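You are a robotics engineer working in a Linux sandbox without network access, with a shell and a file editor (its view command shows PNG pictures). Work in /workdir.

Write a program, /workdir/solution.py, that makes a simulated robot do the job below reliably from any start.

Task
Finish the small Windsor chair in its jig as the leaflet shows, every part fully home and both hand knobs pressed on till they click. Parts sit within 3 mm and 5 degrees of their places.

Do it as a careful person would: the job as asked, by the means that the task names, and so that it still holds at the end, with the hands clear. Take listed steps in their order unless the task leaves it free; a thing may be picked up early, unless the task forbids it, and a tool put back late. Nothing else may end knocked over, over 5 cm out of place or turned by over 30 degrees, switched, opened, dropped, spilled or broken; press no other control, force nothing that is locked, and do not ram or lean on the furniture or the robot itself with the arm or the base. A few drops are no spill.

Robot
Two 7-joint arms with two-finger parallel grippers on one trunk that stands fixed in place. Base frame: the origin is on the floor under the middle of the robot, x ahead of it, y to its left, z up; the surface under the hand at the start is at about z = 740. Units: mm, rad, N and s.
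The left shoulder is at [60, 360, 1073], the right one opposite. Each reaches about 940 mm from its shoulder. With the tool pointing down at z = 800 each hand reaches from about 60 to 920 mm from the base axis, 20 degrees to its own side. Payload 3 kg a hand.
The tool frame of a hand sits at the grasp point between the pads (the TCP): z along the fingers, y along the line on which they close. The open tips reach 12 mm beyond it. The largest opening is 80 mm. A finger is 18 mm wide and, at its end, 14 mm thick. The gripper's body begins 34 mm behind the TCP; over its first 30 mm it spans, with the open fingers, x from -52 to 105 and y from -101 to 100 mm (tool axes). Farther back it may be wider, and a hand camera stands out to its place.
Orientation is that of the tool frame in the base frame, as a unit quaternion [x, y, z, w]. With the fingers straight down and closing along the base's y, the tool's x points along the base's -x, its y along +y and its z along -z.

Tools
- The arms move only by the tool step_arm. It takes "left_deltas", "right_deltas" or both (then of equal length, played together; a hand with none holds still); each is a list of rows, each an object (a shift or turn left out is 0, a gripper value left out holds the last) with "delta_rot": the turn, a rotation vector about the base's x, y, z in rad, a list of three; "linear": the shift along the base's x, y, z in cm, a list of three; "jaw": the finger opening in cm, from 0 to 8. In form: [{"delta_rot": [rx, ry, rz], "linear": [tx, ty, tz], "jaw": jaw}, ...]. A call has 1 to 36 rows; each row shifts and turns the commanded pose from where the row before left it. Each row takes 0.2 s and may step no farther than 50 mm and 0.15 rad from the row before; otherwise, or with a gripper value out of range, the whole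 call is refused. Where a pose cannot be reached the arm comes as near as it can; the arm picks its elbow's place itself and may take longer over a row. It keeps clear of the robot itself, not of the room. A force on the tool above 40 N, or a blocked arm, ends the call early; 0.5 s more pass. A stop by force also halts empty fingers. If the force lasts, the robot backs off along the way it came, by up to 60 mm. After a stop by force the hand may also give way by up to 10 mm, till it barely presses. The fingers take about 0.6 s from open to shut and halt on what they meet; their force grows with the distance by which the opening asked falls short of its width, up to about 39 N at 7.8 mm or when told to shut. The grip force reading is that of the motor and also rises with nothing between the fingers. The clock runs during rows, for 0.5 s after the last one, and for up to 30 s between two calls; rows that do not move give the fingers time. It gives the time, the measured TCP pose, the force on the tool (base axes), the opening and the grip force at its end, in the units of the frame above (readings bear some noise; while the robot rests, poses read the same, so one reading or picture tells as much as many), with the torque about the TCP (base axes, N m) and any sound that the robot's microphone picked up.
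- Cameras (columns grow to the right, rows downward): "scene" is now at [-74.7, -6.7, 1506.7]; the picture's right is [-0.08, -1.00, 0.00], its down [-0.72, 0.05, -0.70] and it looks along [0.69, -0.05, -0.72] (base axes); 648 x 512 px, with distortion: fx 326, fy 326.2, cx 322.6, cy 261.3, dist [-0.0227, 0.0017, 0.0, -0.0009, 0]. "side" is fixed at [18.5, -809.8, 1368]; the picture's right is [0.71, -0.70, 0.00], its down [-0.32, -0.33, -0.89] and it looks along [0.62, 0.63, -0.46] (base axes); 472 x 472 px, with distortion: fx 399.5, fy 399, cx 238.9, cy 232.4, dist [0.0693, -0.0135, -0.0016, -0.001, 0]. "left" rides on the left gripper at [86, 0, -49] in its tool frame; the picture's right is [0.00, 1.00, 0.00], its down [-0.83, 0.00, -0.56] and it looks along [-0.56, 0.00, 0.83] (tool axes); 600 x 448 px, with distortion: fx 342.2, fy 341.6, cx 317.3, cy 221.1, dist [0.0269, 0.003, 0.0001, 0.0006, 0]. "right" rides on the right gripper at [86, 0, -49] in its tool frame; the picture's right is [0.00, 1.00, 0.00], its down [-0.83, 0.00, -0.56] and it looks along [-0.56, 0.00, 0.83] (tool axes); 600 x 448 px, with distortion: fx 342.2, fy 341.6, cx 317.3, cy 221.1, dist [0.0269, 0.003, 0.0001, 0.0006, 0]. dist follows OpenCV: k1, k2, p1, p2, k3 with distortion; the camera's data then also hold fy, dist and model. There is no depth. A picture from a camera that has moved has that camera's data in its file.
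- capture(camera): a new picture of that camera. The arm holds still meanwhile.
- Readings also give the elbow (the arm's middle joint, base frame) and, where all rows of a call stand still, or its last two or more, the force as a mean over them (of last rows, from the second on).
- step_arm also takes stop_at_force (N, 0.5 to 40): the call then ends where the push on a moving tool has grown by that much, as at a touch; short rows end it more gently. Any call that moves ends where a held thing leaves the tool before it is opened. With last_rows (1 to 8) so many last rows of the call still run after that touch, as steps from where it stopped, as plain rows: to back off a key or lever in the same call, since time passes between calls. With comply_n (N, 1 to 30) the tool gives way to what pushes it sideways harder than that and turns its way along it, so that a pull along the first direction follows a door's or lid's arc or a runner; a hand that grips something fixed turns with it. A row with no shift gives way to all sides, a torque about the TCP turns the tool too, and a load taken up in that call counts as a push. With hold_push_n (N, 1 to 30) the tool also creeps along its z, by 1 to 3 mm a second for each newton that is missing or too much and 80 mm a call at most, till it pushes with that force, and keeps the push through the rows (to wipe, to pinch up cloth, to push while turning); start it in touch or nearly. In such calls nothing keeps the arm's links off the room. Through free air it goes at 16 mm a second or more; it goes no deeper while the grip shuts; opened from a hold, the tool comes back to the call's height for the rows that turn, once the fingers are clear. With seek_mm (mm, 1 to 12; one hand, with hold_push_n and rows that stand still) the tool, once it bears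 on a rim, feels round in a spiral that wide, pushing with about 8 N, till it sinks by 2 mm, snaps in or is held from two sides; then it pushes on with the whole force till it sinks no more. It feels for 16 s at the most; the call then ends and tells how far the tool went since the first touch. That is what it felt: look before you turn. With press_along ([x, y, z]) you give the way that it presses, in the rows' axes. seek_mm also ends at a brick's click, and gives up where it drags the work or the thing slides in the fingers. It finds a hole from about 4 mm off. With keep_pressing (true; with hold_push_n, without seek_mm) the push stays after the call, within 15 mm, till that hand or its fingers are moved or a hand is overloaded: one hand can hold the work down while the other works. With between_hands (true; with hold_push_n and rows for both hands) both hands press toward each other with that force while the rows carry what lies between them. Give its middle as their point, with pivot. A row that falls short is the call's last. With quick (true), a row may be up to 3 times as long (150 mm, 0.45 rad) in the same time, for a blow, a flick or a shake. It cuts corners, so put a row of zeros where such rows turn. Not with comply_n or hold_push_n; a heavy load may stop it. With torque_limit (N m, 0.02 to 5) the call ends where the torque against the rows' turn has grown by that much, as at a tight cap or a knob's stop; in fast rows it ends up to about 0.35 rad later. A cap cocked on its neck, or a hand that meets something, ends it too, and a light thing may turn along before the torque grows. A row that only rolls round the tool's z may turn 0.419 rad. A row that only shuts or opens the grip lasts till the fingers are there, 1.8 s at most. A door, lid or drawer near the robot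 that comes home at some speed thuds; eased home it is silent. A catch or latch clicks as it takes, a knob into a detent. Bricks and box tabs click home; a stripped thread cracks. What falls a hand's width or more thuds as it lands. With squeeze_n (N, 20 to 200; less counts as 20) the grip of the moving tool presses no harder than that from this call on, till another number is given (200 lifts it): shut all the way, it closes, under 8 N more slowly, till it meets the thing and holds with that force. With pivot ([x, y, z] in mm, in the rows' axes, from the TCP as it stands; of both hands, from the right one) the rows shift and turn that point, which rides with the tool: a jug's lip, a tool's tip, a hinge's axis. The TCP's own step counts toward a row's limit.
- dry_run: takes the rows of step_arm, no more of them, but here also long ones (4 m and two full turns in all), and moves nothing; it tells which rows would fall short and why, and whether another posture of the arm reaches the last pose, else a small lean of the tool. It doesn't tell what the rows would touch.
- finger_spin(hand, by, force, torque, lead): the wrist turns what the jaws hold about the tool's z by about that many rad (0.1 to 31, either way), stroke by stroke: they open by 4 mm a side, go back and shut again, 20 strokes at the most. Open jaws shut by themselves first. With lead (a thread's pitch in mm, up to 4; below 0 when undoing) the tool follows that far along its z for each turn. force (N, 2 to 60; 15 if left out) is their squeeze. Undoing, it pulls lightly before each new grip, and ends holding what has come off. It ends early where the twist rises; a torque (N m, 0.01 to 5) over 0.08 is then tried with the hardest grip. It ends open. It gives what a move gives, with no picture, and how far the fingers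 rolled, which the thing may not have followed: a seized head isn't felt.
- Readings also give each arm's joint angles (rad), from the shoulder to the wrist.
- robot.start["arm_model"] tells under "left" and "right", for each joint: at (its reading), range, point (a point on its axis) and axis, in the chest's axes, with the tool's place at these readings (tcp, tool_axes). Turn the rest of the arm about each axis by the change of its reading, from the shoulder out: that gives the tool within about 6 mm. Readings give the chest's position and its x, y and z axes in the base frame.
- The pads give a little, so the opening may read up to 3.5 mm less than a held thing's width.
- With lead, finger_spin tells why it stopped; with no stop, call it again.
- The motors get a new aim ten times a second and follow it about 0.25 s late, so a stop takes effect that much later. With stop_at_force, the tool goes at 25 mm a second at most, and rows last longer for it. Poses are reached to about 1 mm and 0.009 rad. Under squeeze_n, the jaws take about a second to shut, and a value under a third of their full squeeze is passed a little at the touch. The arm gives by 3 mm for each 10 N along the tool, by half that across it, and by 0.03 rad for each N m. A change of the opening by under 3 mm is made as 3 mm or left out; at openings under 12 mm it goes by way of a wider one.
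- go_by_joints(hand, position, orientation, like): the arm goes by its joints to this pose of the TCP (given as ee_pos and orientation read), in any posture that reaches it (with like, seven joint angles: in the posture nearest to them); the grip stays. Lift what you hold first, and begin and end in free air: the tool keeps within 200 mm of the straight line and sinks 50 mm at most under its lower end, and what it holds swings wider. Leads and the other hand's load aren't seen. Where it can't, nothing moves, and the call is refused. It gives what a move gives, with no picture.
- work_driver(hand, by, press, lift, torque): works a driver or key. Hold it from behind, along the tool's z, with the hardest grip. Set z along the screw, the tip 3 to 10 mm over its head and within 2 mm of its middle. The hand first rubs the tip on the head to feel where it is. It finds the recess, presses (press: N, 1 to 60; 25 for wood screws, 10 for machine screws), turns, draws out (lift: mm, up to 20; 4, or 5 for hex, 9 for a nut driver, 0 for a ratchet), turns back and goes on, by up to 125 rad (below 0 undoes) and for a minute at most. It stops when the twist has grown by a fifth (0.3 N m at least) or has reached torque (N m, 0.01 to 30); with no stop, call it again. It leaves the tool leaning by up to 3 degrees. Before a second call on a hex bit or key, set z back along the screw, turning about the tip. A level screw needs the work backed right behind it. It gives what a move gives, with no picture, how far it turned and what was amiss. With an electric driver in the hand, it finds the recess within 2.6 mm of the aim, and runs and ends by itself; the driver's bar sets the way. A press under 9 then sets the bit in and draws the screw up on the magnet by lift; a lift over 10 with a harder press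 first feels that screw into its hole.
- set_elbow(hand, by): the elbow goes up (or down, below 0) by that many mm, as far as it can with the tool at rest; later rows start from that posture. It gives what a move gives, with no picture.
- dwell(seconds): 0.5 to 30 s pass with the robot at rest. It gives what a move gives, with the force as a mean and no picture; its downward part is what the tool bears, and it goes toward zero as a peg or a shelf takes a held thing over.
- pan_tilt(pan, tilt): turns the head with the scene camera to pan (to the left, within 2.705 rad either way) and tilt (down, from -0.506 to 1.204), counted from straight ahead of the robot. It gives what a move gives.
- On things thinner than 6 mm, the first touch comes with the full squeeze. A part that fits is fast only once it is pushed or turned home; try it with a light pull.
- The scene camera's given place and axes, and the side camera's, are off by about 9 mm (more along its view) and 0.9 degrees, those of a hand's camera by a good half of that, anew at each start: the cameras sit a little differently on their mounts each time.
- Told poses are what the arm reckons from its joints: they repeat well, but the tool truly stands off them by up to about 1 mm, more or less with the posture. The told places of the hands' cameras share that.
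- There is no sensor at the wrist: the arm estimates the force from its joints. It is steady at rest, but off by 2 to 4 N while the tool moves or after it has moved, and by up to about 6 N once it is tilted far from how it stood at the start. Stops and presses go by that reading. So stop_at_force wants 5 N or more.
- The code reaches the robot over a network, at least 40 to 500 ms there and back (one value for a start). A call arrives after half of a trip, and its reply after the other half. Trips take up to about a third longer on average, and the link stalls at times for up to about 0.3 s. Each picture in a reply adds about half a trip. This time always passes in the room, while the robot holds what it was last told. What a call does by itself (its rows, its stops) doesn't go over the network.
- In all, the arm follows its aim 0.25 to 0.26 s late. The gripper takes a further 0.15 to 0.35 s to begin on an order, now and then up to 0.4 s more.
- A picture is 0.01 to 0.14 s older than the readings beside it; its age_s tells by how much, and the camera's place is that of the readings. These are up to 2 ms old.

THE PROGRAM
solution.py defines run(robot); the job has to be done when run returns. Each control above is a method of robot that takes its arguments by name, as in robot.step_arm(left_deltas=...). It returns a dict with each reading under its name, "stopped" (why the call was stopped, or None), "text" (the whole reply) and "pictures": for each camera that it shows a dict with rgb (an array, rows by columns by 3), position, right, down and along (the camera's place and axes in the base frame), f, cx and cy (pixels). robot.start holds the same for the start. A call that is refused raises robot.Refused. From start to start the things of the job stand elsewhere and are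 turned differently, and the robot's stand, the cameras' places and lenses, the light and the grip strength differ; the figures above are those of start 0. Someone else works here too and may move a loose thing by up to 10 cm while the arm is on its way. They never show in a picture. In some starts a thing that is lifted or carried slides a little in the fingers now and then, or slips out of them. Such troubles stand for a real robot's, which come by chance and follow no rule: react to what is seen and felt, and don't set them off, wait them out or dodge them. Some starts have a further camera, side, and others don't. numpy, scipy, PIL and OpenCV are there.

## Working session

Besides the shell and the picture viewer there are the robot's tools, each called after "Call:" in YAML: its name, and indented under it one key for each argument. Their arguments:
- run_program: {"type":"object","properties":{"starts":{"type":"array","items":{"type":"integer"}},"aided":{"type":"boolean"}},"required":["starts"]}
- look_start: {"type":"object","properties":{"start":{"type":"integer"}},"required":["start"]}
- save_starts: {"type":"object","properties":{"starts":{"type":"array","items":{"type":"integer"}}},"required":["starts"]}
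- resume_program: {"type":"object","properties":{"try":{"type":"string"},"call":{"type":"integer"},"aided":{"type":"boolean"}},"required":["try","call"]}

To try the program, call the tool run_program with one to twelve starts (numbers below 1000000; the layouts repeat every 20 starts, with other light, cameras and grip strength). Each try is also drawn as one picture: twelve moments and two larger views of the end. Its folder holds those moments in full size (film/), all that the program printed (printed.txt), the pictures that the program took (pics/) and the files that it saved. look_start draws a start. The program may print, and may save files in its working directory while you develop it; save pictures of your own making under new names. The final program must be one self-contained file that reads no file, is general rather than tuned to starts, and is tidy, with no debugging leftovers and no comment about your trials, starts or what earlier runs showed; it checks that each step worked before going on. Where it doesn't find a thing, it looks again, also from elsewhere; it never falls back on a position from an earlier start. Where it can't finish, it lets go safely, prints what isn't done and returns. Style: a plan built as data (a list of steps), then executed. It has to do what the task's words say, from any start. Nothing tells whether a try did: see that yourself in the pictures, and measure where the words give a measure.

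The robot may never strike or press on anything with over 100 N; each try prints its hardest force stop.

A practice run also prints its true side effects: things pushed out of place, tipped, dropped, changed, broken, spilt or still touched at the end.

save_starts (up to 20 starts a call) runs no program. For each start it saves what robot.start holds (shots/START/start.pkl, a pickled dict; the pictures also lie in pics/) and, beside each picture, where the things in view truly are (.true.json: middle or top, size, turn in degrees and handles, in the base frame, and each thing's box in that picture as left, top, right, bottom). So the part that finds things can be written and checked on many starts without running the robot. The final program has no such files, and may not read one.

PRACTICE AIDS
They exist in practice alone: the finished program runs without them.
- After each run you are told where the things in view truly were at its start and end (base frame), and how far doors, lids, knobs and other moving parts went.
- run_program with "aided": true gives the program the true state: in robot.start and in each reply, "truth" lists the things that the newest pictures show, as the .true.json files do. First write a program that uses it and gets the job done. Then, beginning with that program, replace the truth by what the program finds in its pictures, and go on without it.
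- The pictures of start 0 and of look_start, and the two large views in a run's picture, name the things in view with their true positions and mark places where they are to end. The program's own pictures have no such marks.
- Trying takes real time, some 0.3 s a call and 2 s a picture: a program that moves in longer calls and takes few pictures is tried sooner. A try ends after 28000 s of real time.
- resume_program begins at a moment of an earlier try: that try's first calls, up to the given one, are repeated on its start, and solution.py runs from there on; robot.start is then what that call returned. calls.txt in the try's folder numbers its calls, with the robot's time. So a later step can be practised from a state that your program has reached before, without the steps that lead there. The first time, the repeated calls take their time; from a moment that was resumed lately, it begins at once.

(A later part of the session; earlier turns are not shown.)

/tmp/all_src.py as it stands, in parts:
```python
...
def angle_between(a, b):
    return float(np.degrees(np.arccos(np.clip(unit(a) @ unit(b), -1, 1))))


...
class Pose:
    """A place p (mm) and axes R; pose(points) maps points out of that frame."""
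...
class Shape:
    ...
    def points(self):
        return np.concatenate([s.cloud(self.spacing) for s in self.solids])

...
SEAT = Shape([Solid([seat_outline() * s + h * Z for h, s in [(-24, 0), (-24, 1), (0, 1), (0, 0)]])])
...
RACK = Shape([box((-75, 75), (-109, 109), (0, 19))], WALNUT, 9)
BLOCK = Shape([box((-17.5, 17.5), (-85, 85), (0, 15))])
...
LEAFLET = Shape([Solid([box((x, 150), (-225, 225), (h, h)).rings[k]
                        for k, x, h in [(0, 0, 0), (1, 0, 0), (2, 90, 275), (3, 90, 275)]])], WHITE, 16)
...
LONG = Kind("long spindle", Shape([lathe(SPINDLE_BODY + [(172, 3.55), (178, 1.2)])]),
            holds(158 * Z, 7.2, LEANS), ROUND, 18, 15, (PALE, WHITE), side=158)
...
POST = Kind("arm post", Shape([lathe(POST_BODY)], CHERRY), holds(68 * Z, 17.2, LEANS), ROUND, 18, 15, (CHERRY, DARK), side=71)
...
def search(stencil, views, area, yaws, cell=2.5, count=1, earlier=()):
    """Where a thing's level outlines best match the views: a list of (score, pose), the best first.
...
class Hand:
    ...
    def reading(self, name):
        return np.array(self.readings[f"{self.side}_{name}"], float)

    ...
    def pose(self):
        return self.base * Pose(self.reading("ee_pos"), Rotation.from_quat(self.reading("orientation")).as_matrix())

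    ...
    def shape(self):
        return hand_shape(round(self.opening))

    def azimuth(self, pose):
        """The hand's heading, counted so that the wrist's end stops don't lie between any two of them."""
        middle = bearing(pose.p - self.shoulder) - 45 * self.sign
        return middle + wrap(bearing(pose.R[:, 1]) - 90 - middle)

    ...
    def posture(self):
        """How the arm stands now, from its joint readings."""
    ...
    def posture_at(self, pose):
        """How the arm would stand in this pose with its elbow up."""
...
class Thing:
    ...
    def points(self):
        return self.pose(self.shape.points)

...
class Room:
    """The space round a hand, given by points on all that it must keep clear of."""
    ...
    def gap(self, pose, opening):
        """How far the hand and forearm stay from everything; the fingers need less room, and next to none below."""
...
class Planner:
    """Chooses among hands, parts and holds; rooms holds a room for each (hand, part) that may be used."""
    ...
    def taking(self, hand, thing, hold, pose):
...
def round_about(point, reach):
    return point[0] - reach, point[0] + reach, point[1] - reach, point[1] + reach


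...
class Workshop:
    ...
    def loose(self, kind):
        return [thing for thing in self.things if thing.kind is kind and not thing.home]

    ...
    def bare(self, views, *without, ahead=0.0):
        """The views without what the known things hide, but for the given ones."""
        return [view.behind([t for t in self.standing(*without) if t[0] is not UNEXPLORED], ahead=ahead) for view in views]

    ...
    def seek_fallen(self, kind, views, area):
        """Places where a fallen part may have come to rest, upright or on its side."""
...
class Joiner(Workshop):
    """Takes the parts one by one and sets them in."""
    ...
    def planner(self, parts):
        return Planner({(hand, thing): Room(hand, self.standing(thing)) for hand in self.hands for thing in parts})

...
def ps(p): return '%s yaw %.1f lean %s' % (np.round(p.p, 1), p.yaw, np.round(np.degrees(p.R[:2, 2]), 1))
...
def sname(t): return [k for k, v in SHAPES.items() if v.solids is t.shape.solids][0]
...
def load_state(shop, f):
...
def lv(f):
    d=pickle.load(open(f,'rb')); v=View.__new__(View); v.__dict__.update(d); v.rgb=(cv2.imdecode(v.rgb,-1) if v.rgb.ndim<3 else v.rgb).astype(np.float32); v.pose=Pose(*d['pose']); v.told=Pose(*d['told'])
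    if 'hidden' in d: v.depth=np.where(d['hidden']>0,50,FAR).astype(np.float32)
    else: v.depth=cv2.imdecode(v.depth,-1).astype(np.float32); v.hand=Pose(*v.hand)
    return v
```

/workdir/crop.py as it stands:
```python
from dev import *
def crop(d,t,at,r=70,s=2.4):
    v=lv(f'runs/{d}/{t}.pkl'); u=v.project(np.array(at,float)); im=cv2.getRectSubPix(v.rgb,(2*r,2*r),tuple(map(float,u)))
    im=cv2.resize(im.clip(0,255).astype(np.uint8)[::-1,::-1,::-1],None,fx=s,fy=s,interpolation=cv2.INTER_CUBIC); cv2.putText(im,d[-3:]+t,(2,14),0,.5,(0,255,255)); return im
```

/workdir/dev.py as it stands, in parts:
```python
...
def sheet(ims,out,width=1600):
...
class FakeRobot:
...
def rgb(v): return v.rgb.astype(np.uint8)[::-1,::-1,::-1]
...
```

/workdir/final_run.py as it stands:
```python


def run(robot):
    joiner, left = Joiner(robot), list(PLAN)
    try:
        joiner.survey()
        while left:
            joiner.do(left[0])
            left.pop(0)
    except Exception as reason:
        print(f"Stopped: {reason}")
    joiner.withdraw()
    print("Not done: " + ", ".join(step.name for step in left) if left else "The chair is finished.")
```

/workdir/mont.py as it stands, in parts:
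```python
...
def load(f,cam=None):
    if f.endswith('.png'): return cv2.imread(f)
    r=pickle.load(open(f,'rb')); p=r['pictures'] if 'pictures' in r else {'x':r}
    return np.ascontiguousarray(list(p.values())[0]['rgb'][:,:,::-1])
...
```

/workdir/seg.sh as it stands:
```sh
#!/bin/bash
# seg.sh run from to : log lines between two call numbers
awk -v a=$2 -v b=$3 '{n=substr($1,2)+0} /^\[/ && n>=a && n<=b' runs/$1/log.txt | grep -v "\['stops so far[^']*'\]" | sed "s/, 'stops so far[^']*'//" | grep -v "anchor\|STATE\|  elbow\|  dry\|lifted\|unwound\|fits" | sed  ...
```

```bash
cd /workdir && echo 259; ./seg.sh 030_start259 682 790 150 | head -14; echo 262;  ./seg.sh 030_start262 595 700 150 | head -8; echo 264; ./seg.sh 030_start264 222 262 150 | grep -v TRUTH | head -8;  ./seg.sh 030_start264 559 612 200 | grep -v TRUTH | head -22; grep -B7 -A3 "^\[736 " runs/030_start264/log.txt | cut -c1-180
```

```text
259
[682 958s] ! left step_arm [ -8.52 182.4 84.43] F [0.9 0.1 1.7] open 0.00 ['heard: thud']
[682 958s] DROPPED arm post [ -8.52 182.4 84.43]
[683 959s] RETRY arm post 2 of 2 the arm post slipped out of the fingers
[691 969s] in slot? 0.35 [ -4.7 237.3 -129. ] yaw -8.2 lean [-0. -0.] [-55. -45. 6.] ['p688', 'p691']
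[700 982s] TRUTH [([-2.8, 225.7, -66.0], -113.0, 0), ([-19.3, -87.3, 29.0], -99.0, 0)]
[700 982s] FALLEN? 0.56 [ 14.09 52.85 -116.66] [ -32.9 58.8 -116.3] yaw 170.7 lean [56.8 -7.3] ['p694', 'p697', 'p700']
[711 998s] FALLEN close 0.34 [ 34.23 58.02 -117. ] [ -12.1 67.8 -116.3] yaw 166.3 lean [ 56. -12.] ['p703', 'p707', 'p711']
[741 1036s] TRUTH [([-2.8, 225.7, -66.0], -113.0, 0), ([-19.3, -87.3, 29.0], -99.0, 0)]
[772 1084s] TRUTH [([-2.8, 225.7, -66.0], -113.0, 0), ([-19.3, -87.3, 29.0], -99.0, 0)]
[772 1084s] FALLEN? 0.51 [100.91 11.73 6.86] [100.6 59. 8.4] yaw 91.2 lean [ 0.3 -57.3] ['p694', 'p697', 'p700', 'p716', 'p719', 'p722', 'p725', 'p730
[784 1116s] FALLEN close 0.49 [ 122.35 1.17 -125.96] [ 113.1 47.6 -125.3] yaw 101.2 lean [ 11.1 -56.2] ['p775', 'p781', 'p784']
[784 1116s] TROUBLE ~~~~~~~^^^^^^
262
[595 718s] ! left step_arm [-23.86 116.77 99.35] F [ 0.1 -0.6 -0.7] open 0.00 ['heard: thud']
[595 718s] DROPPED arm post [-23.86 116.77 99.35]
[596 719s] RETRY arm post 2 of 2 the arm post slipped out of the fingers
[604 728s] in slot? 0.16 [ 31.4 195.1 -129. ] yaw 13.5 lean [0. 0.] [ 0. -67.5 6. ] ['p601', 'p604']
[613 735s] TRUTH [([-28.7, 171.4, -65.5], -86.0, 0), ([-19.8, -87.6, 29.7], -69.0, 0)]
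[613 735s] FALLEN? 0.69 [ 29.4 54.93 -116.72] [ 75.7 44.9 -116. ] yaw -14.4 lean [-56. 12.2] ['p607', 'p610', 'p613']
[622 745s] FALLEN close 0.48 [ 7.43 51.67 -111.77] [ -39.2 59.7 -110.6] yaw 171.3 lean [56.4 -9.7] ['p616', 'p619', 'p622']
[622 745s] FALLEN? 0.60 [ -8.98 -38.01 0.65] [-1. 8.6 1.8] yaw 82.6 lean [ -9.7 -56.5] ['p607', 'p610', 'p613']
264
[222 244s] DROPPED wedge [-42.3 51.53 58.91]
[223 245s] dropped over its place
[227 247s] set 0.22 [-43.1 50.9 -11.8] yaw -0.0 lean [-0. -0.] off [-1.06 -1.15 0.17] [0.26, 0.14, 0.24]
[227 247s] RETRY wedge 4 of 4 the wedge isn't in its place
[238 257s] FALLEN? 0.58 [-131.16 -0.4 3.79] [-132.1 17.4 2.7] yaw -79.9 lean [ 2.9 -57. ] ['p232', 'p235', 'p238']
[252 274s] FALLEN close 0.55 [-125.28 10.61 -3.75] [-125.1 28.4 -4.1] yaw -72.1 lean [ -0.6 -57.2] ['p245', 'p248', 'p252']
[252 274s] FALLEN? 0.57 [ -31.83 -10.59 -117.26] [ -31.7 7.2 -117.9] yaw -90.1 lean [ -0.2 -57.2] ['p232', 'p235', 'p238']
[262 285s] FALLEN close 0.51 [-39.58 -25.34 -1.16] [-40. -43.2 -1.7] yaw 82.0 lean [ 1.2 57.2] ['p256', 'p259', 'p262']
[559 652s] DROPPED long spindle [ 86.75 368.68 160.83]
[560 653s] RETRY long spindle 5 of 5 the long spindle slipped out of the fingers
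[568 661s] in slot? 0.28 [ 85.4 403.6 -129. ] yaw 4.3 lean [-0. -0.] [55. 90. 6.] ['p565', 'p568']
[577 669s] FALLEN? 0.85 [ 43.56 397.03 -108.92] [ 127.8 406.7 -107.2] yaw 17.2 lean [-56.9 -6.4] ['p571', 'p574', 'p577']
[586 678s] FALLEN close 0.92 [ 43.6 397.29 -107.85] [ 127.8 406.9 -106.1] yaw -34.2 lean [-56.9 -6.4] ['p580', 'p583', 'p586']
[595 686s] inspect long spindle 0.97 [ 127.8 407. -106.2] yaw 6.4 lean [-56.9 -6.4] [-0.06 0.04 -0.14] ['p589', 'p592', 'p595']
[597 703s] == long spindle 5 of 5 right cost 17.67 tilt 46 [-11.31 0. 169.8 ] az 186 120 RELAY [ -92.4 -173.3 -128.2] yaw -60.0 lean [-28.6 49.6]
[599 709s] ! right step_arm [-43.36 386.38 -50.87] F [-0.4 2. 2.6] open 20.60 ['stops so far: 1, the hardest at 40 N', 'stopped in row 26 (right hand): the force on the tool passed its limit at 40 N (
[599 709s] barred right the right hand was stopped in row 26 (right hand): the force on the tool passed its limit at 40 N (the readings are from after the stop); the commanded pose is now the measured
[599 709s] RETRY long spindle 5 of 5 the right hand was stopped in row 26 (right hand): the force on the tool passed its limit at 40 N (the readings are from after the stop); the commanded pose is now
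[599 709s] == long spindle 5 of 5 right cost 25.67 tilt 46 [-11.31 0. 169.8 ] az 186 120 RELAY [ -92.4 -173.3 -128.2] yaw -60.0 lean [-28.6 49.6]
[606 728s] before grip 0.98 [ 0.36 -0.26 -1.15] p606
[608 729s] ! right step_arm [-37.67 390. -55.67] F [ 0.6 1.3 -0.3] open 20.60 ['stops so far: 2, the hardest at 57 N', 'stopped in row 1 (right hand): the force on the tool passed its limit at 57 N (t
[612 732s] before grip 0.98 [-0.31 -0.09 -2.51] p612
[731 911s cpu159]   ! right step_arm [ 72.56  62.39 140.09] F [-0.01  2.8   2.7 ] open 15.40 ['stops so far: 2, the hardest at 57 N']
[732 912s cpu159]   ! right step_arm [ 71.97  61.57 189.29] F [0.3 2.  1.3] open 15.40 ['stops so far: 2, the hardest at 57 N']
[734 912s cpu159]   anchor 0.00 [0. 0. 0.] p733
[734 912s cpu159]   anchor 0.85 [ 0.79  0.13 -0.3 ] p734
[734 912s cpu159] set 0.90 [ 83.2  56.8 -17.9] yaw -20.1 lean [-0.  0.] off [-0.16  0.27  0.06] [0.99, 0.84, 0.86]
[734 912s cpu159] STATE 9
[734 912s cpu161] == short spindle 1 of 4 right cost 3.45 tilt 40 [ 0.  0. 62.] az 77 50 
[736 920s cpu162]   ! right step_arm [ 34.08 222.88 174.36] F [-0.9 -0.9 -0.3] open 25.50 ['stops so far: 3, the hardest at 57 N', 'stopped in row 14 (right hand): the force on the
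[736 920s cpu162]   barred right the right hand was stopped in row 14 (right hand): the force on the tool passed its limit at 40 N (the readings are from after the stop) (hand on t
[736 920s cpu162] RETRY short spindle 1 of 4 the right hand was stopped in row 14 (right hand): the force on the tool passed its limit at 40 N (the readings are from after the stop
[736 920s cpu162] STATE retry
[736 920s cpu164] == short spindle 1 of 4 right cost 5.50 tilt 20 [ 0.  0. 62.] az 107 90 
[738 926s cpu164]   ! right step_arm [-211.33 -297.86  273.99] F [0.5 0.2 0.3] open 25.50 ['stops so far: 3, the hardest at 57 N']
[739 927s cpu164]   elbow right -229.60 [-2.85  0.56  2.71  2.36 -0.23  1.3  -0.02] [ -2.35 -18.21   0.57]
[740 928s cpu164]   elbow right -84.69 [-2.85  0.56  2.71  2.36 -0.23  1.3  -0.02] [ -2.17 -17.95   0.37]
```

```bash
cd /workdir && sed -n '734,737p;596,599p' runs/030_start264/calls.txt; cat > t.py <<'E'
from dev import *
d='runs/030_start264/'
sh=Joiner(FakeRobot()); sh.want_earlier=False; load_state(sh,d+'state736.pkl')
L,R=sh.hands
print('L',L.pose.p,L.azimuth(L.pose),angle_between(L.pose.R[:,2],-Z),L.reading('joint angles'),L.posture)
print('R',R.pose.p,R.azimuth(R.pose),angle_between(R.pose.R[:,2],-Z),R.reading('joint angles'),R.posture, R.posture_at(R.pose))
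print('gap',Room(R,[(L.shape,L.pose)]+L.posture.balls).gap(R.pose,25), [round(Room(R,[b]).gap(R.pose,25)) for b in [(L.shape,L.pose)]+L.posture.balls])
sh=Joiner(FakeRobot()); sh.want_earlier=False; load_state(sh,d+'state599.pkl')
L,R=sh.hands
print('L',L.pose.p,L.reading('joint angles'))
print('R',R.pose.p,R.azimuth(R.pose),angle_between(R.pose.R[:,2],-Z),R.reading('joint angles'),R.posture, R.posture_at(R.pose))
print([(sname(t),t.pose.p.round().tolist(),round(Room(R,[(t.shape,t.pose)]).gap(R.pose,21))) for t in sh.things if Room(R,[(t.shape,t.pose)]).gap(R.pose,21)<60])
sheet([rgb(lv(d+'p606.pkl')),rgb(lv(d+'p605.pkl'))] if os.path.exists(d+'p605.pkl') else [rgb(lv(d+'p606.pkl')),rgb(lv(d+'p604.pkl'))],'v/a.png')
E
python t.py
```

```text
596 700.0 s dry_run
597 702.7 s step_arm
598 702.8 s dry_run
599 708.6 s step_arm
734 912.6 s capture
735 915.6 s dry_run
736 919.9 s step_arm
737 922.0 s dry_run
L [ 82.48 226.85 193.89] -89.85863590121753 34.110513990079355 [ 0.34  0.54 -0.09  1.4   0.69  1.13 -1.58] Posture(wrist=array([ -5.11, 342.06, 365.45]), elbow=array([-380.65,  439.34,  426.94]), forearm=array([ 0.91, -0.22, -0.36]), flat=array([ 0.02, -0.83,  0.56]))
R [ 34.08 222.88 174.36] 73.49688809705391 40.74535133627437 [-0.42  1.1   1.33  1.59 -0.85  0.67 -0.36] Posture(wrist=array([-51.59,  42.57, 277.76]), elbow=array([-303.61, -255.07,  324.38]), forearm=array([ 0.48,  0.85, -0.22]), flat=array([-0.82,  0.52,  0.23])) Posture(wrist=array([-90.59, 100.43, 315.97]), elbow=array([-410.07,  -93.79,  436.42]), forearm=array([ 0.74,  0.45, -0.5 ]), flat=array([-0.05,  0.78,  0.63]))
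gap 0.0 [0, 100, 40, 49, 100, 100, 100]
L [-213.15  601.28  276.09] [-0.06 -0.5  -0.14  2.36 -0.07  1.28 -0.16]
R [-43.36 386.38 -50.87] 184.7706204022803 45.03779516313589 [ 0.79  1.03  0.1   1.25 -1.26  0.63 -1.42] Posture(wrist=array([-172.26,  290.65,  106.75]), elbow=array([-388.63,   19.67,  291.21]), forearm=array([ 0.46,  0.61, -0.64]), flat=array([-0.68, -0.22, -0.7 ])) Posture(wrist=array([-173.86,  290.12,  105.  ]), elbow=array([-398.15,   27.67,  292.38]), forearm=array([ 0.49,  0.58, -0.65]), flat=array([-0.69, -0.2 , -0.7 ]))
[('POST', [-18.0, 265.0, -129.0], 38), ('POST', [-21.0, 355.0, -129.0], 11)]
```

View /workdir/v/a.png

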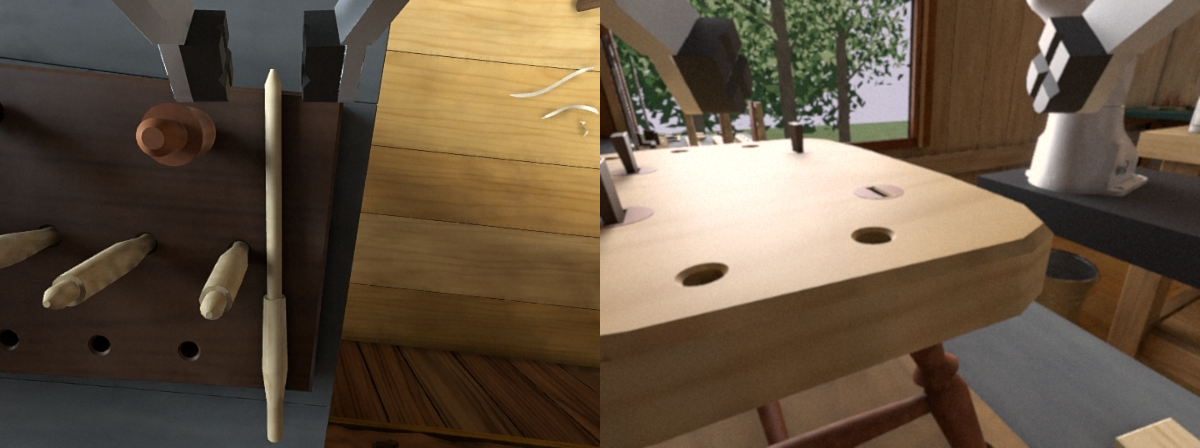

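```bash
cd /workdir && cat > t.py <<'E'
from crop import *
def last(d,tag):
    return [g for g in sorted(glob.glob(f'runs/{d}/state*.pkl'),key=lambda g:int(re.findall(r'state(\d+)',g)[0])) if pickle.load(open(g,'rb'))['tag']==tag]
ims=[]
for d,kind in (('030_start257',POST),('030_start261',LONG)):
    f=last(d,99)[0]; sh=Joiner(FakeRobot()); sh.want_earlier=False; load_state(sh,f)
    t=[t for t in sh.loose(kind) if t.fallen][0]; print(f,ps(t.pose),t.pose.lean)
    P=sh.planner([t]); n=0
    for h in sh.hands:
        ok=[(round(c+hold.cost,1),hold.tool.p[2].round(),hold.skew) for hold in kind.rescues for c,s in [P.taking(h,t,hold,t.pose)] if c<np.inf]
        print(h.side,len(ok),sorted(ok)[:5])
        E=Planner({(h,t):Room(h,[(SEAT,Pose(900*Z))])}); print('  in empty room',sum(E.taking(h,t,hold,t.pose)[0]<np.inf for hold in kind.rescues),'of',len(kind.rescues))
    print([(sname(x),x.pose.p.round().tolist(),round(x.pose.yaw)) for x in sh.things if x.shape in (RACK,BLOCK,LEAFLET)], 'shoulder',sh.hands[0].shoulder)
    l=[l for l in open(f'runs/{d}/log.txt') if 'inspect '+kind.name in l and 'p' in l and abs(float(l.split('[')[2].split()[0])-t.pose.p[0])<.2][-1]
    ims+=[crop(d,tag,t.points.mean(0),170,1.1) for tag in re.findall(r"'(p\d+)'",l)[1:]]
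sheet(ims,'v/a.png')
E
python t.py
```

```text
runs/030_start257/state913.pkl [ 18.8 -20.2   0.3] yaw 63.2 lean [25.8 51.1] 87.99873540205584
left 0 []
  in empty room 333 of 440
right 0 []
  in empty room 276 of 440
[('BLOCK', [-72.0, 294.0, -135.0], -19), ('RACK', [72.0, 312.0, -135.0], 1), ('LEAFLET', [272.0, -278.0, -135.0], 1)] shoulder [-601.47  361.3   198.23]
runs/030_start261/state386.pkl [ 125.3  -55.2 -123.2] yaw -90.6 lean [ 0.6 57.3] 92.16897047634781
left 0 []
  in empty room 580 of 770
right 0 []
  in empty room 589 of 770
[('BLOCK', [-121.0, 328.0, -135.0], 152), ('RACK', [99.0, 310.0, -135.0], 1), ('LEAFLET', [240.0, -180.0, -135.0], 3)] shoulder [-450.38  410.49  198.98]
```

View /workdir/v/a.png

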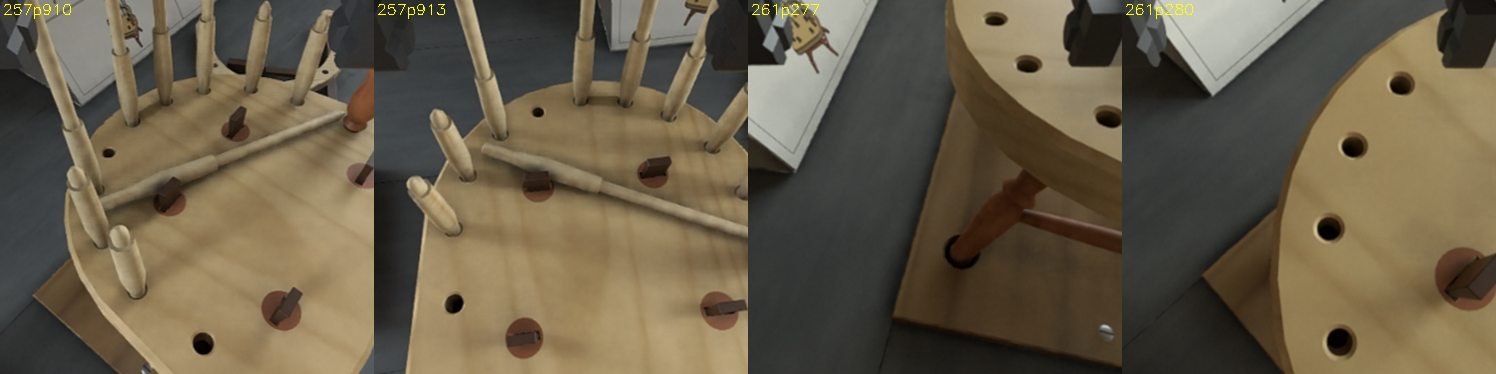

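```bash
cd /workdir && df -h . | tail -1; grep -l TRUTH runs/*/log.txt | cut -c6-8 | uniq -c | tr '\n' ' '; cat > mkbench.py <<'E'
from dev import *
out=[]
for f in sorted(glob.glob('runs/0*/log.txt')):
    d=os.path.dirname(f); L=open(f).read().split('\n')
    if not any('TRUTH [(' in l for l in L): continue
    last=None
    for i,l in enumerate(L):
        if 'RETRY' in l: last=(int(l[1:].split()[0]),l)
        if 'TRUTH' in l and last:
            call=int(l[1:].split()[0]); sf=f'{d}/state{last[0]:03d}.pkl'; msg=last[1]; last=None
            if not os.path.exists(sf) or not re.search('slipped|in its place|gripped',msg): continue
            sh=Joiner(FakeRobot()); sh.want_earlier=False
            try: load_state(sh,sf)
            except Exception as e: continue
            lost=[t for t in sh.things if t.lost and t.fallen]
            if len(lost)!=1: continue
            t=lost[0]; T=eval(l.split('TRUTH ')[1])
            known=[x.pose((0,0,x.shape.length/2)) for x in sh.things if x.kind is t.kind and x is not t]
            T=[x for x in T if min([np.linalg.norm(k-x[0]) for k in known]+[99])>9]
            if len(T)!=1: continue
            pics=sorted(int(re.findall(r'p(\d+)\.pkl',g)[0]) for g in glob.glob(d+'/p[0-9]*.pkl'))
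            wide=[p for p in pics if p<=call][-3:]
            close=[]
            for m in L[i+1:]:
                if 'RETRY' in m or '==' in m or 'TRUTH' in m: break
                if 'FALLEN close' in m or 'inspect' in m: close.append([int(x) for x in re.findall(r"'p(\d+)'",m)])
            out.append(dict(d=d,state=sf,kind=t.kind.name,truth=T[0],wide=wide,close=close))
pickle.dump(out,open('bench.pkl','wb'))
import collections; print(len(out),collections.Counter(o['kind'] for o in out))
E
python mkbench.py
```

```text
/dev/vda        252G   16G   66G  19% /
     10 026       3 027       8 030 77 Counter({'crest rail': 19, 'arm rail': 18, 'wedge': 11, 'long spindle': 10, 'arm post': 10, 'short spindle': 8, 'hand knob': 1})
```

```bash
cd /workdir && cat > t.py <<'E'
from crop import *
B=[b for b in pickle.load(open('bench.pkl','rb')) if 'rail' not in b['kind']]
ims=[]
for k,b in enumerate(B):
    im=crop(b['d'][5:],'p%03d'%b['wide'][-1],b['truth'][0],90 if 'long' in b['kind'] else 60,160/(180 if 'long' in b['kind'] else 120))
    cv2.putText(im,'%d %s t%d'%(k,b['kind'][:5],b['truth'][2]),(2,154),0,.45,(0,255,255)); ims.append(im)
sheet(ims,'v/a.png')
E
python t.py
```

```text
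(no output)
```

View /workdir/v/a.png

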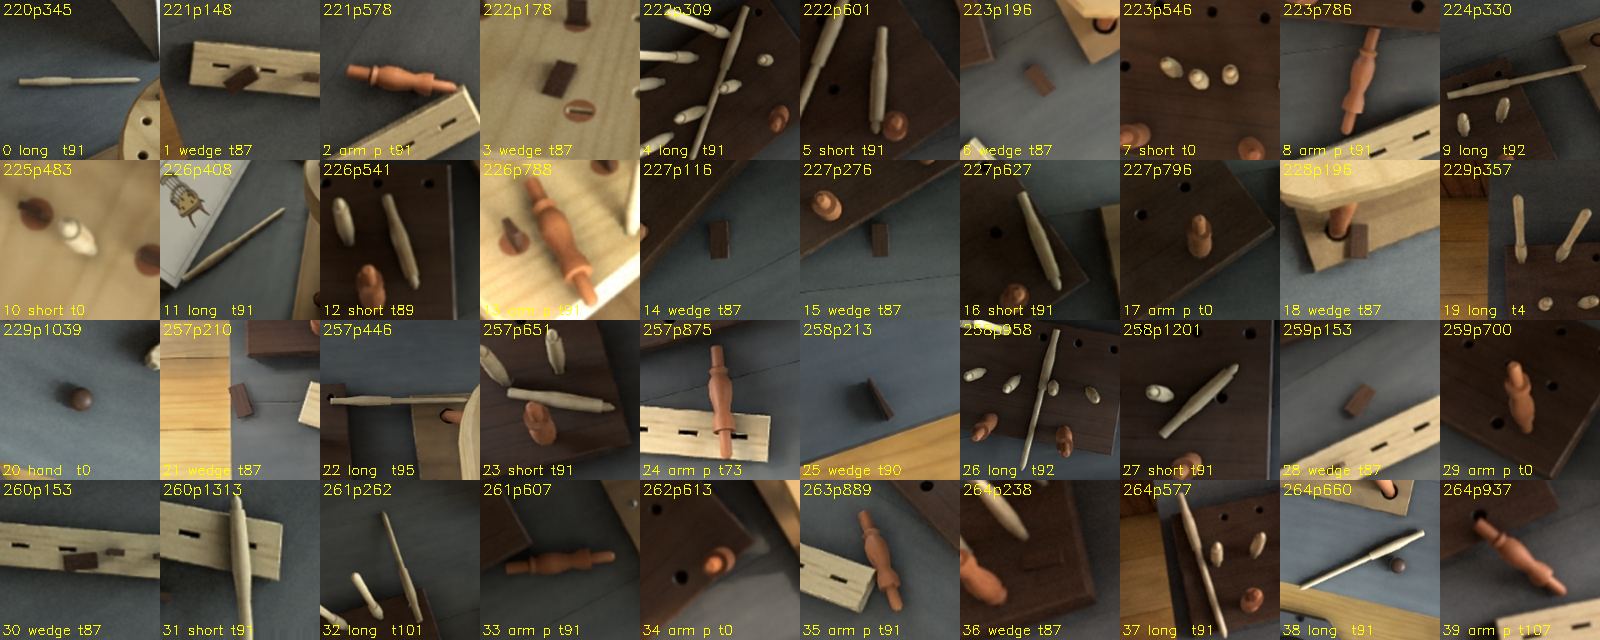

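```bash
cd /workdir && cat > bench.py <<'E'
from crop import *
from multiprocessing import Pool
B=[b for b in pickle.load(open('bench.pkl','rb')) if 'rail' not in b['kind']]
def setup(b):
    sh=Joiner(FakeRobot()); load_state(sh,b['state']); t=[t for t in sh.things if t.lost and t.fallen][0]
    return sh,t,[lv(b['d']+'/p%03d.pkl'%p) for p in b['wide']]
def mid(t,pose): return pose((0,0,t.shape.length/2))
def one(k):
    b=B[k]; sh,t,views=setup(b); T=np.array(b['truth'][0]); t0=time.process_time()
    F=sh.seek_fallen(t.kind,sh.bare(views),round_about(t.points.mean(0),180))
    F=[(f[0],np.linalg.norm(mid(t,f[1])-T),f[1]) for f in F]
    good=[f for f in F if f[1]<12]; bad=[f for f in F if f[1]>30]
    s='%d %s t%d '%(k,b['kind'][:5],b['truth'][2])
    s+=('T%.2f d%.0f l%.0f'%(good[0][0],good[0][1],good[0][2].lean) if good else 'MISSED')+(' F%.2f'%bad[0][0] if bad else '')
    return s+(' !!' if not good or bad and bad[0][0]>good[0][0] else '')+' %ds'%(time.process_time()-t0)
if __name__=='__main__':
    ks=[int(a) for a in sys.argv[1:]] or range(len(B))
    with Pool(2) as p: print('; '.join(p.map(one,ks,1)))
E
OMP_NUM_THREADS=1 python bench.py
```

```text
0 long  t91 T0.72 d2 l91 F0.39 4s; 1 wedge t87 T0.81 d1 l86 F0.54 2s; 2 arm p t91 T0.83 d2 l91 F0.50 3s; 3 wedge t87 T0.95 d3 l87 F0.62 2s; 4 long  t91 T0.94 d2 l92 F0.62 3s; 5 short t91 T0.81 d2 l91 F0.95 !! 2s; 6 wedge t87 T0.84 d0 l87 F0.53 2s; 7 short t0 MISSED F0.62 !! 3s; 8 arm p t91 T0.89 d1 l91 F0.61 3s; 9 long  t92 T1.01 d6 l92 F0.52 3s; 10 short t0 MISSED F0.59 !! 2s; 11 long  t91 T0.75 d2 l91 F0.66 3s; 12 short t89 T0.97 d2 l89 F0.99 !! 2s; 13 arm p t91 T0.80 d1 l91 F0.39 2s; 14 wedge t87 MISSED F0.67 !! 1s; 15 wedge t87 T0.81 d1 l87 F0.58 2s; 16 short t91 T1.03 d3 l90 F0.89 2s; 17 arm p t0 MISSED F0.67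 !! 2s; 18 wedge t87 T0.71 d7 l87 F0.65 2s; 19 long  t4 MISSED F0.44 !! 3s; 20 hand  t0 T0.84 d1 l0 F0.61 4s; 21 wedge t87 T0.84 d1 l87 F0.56 2s; 22 long  t95 T0.91 d6 l94 F0.74 3s; 23 short t91 T0.79 d6 l90 F0.81 !! 2s; 24 arm p t73 T0.70 d4 l88 F0.72 !! 2s; 25 wedge t90 T0.67 d5 l87 F0.61 2s; 26 long  t92 T0.94 d1 l91 F0.48 3s; 27 short t91 T0.86 d2 l91 F0.96 !! 2s; 28 wedge t87 T0.79 d1 l87 F0.57 2s; 29 arm p t0 MISSED F0.56 !! 2s; 30 wedge t87 T0.99 d2 l87 F0.57 2s; 31 short t91 T0.96 d2 l92 F0.66 2s; 32 long  t101 T0.72 d2 l101 F0.74 !! 3s; 33 arm p t91 T0.88 d2 l91 F0.61 3s; 34 arm p t0 MISSED F0.69 !! 2s; 35 arm p t91 T0.83 d1 l91 F0.50 3s; 36 wedge t87 MISSED F0.58 !! 1s; 37 long  t91 T0.85 d2 l91 F0.39 3s; 38 long  t91 T0.70 d1 l91 F0.56 3s; 39 arm p t107 T0.73 d3 l94 F0.50 3s
```

```bash
cd /workdir && ls && wc -l src/*.py final_run.py && cat final.py && cat mk.sh && cat ed.py
```

```text
ba0.pkl
ba0.py
base.py
bench.pkl
bench.py
chairs.pkl
crop.py
dev.py
drops.py
ed.py
feas.py
final.py
final_run.py
hook.py
last.sh
m1.py
m2.py
m3.py
m4.py
m5.py
mk.sh
mkbench.py
mont.py
pics
plan_all.py
res.sh
runs
seg.sh
shots
solution.py
src
src_017
src_019
src_022
src_024
src_026
src_028
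src_old
start0
stats.py
t.py
t1.py
tab.sh
tr.py
v
vis.py
x1.py
x2.py
x3.py
x4.py
x5.py
x6.py
x7.py
x8.py
xr.py
xs.py
   185 src/a_geom.py
   195 src/b_kit.py
   232 src/c_vision.py
   322 src/d_arm.py
    28 src/e_cal.py
   226 src/f_plan.py
   375 src/g_shop.py
   453 src/h_job.py
    66 src/z_dbg.py
    13 final_run.py
  2095 total
import glob,re
out=[]
for l in (''.join(open(f).read() for f in sorted(glob.glob('/workdir/src/[a-y]_*.py')))+open('/workdir/final_run.py').read()).split('\n'):
    if l.endswith('#D'): continue
    if '#R ' in l: l=l[l.index('#R ')+3:]
    out.append(l.rstrip())
s='\n'.join(out); open('/workdir/solution.py','w').write(s); compile(s,'solution.py','exec')
print(len(out),'lines; longest',max(map(len,out)))
import ast,collections
T=ast.parse(s); use=collections.Counter(re.findall(r'[A-Za-z_]\w*',s))
print('once:',[n for n in {getattr(n,'name',None) or getattr(n,'id',None) for n in ast.walk(T) if isinstance(n,(ast.FunctionDef,ast.ClassDef,ast.alias)) or isinstance(n,ast.Name) and isinstance(n.ctx,ast.Store)} if use[n]==1])
print('dbg:',[w for w in ('note','st','ps','keep','case','counted','short','DBG','pickle','save_state') if re.search(r'\b'+w+r'\(',s)])
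#!/bin/bash
cat /workdir/src/[a-y]_*.py /workdir/src/z_dbg.py $1 > /workdir/solution.py
def sub(f,a,b):
    s=open('/workdir/src/'+f).read(); assert s.count(a)==1,(f,a,s.count(a)); open('/workdir/src/'+f,'w').write(s.replace(a,b))
def cut(f,a,b,new):
    """replace from a up to (not including) b"""
    s=open('/workdir/src/'+f).read(); assert s.count(a)==1,(f,a,s.count(a)); i=s.index(a); j=s.index(b,i+1) if b else len(s)
    open('/workdir/src/'+f,'w').write(s[:i]+new+s[j:])
```

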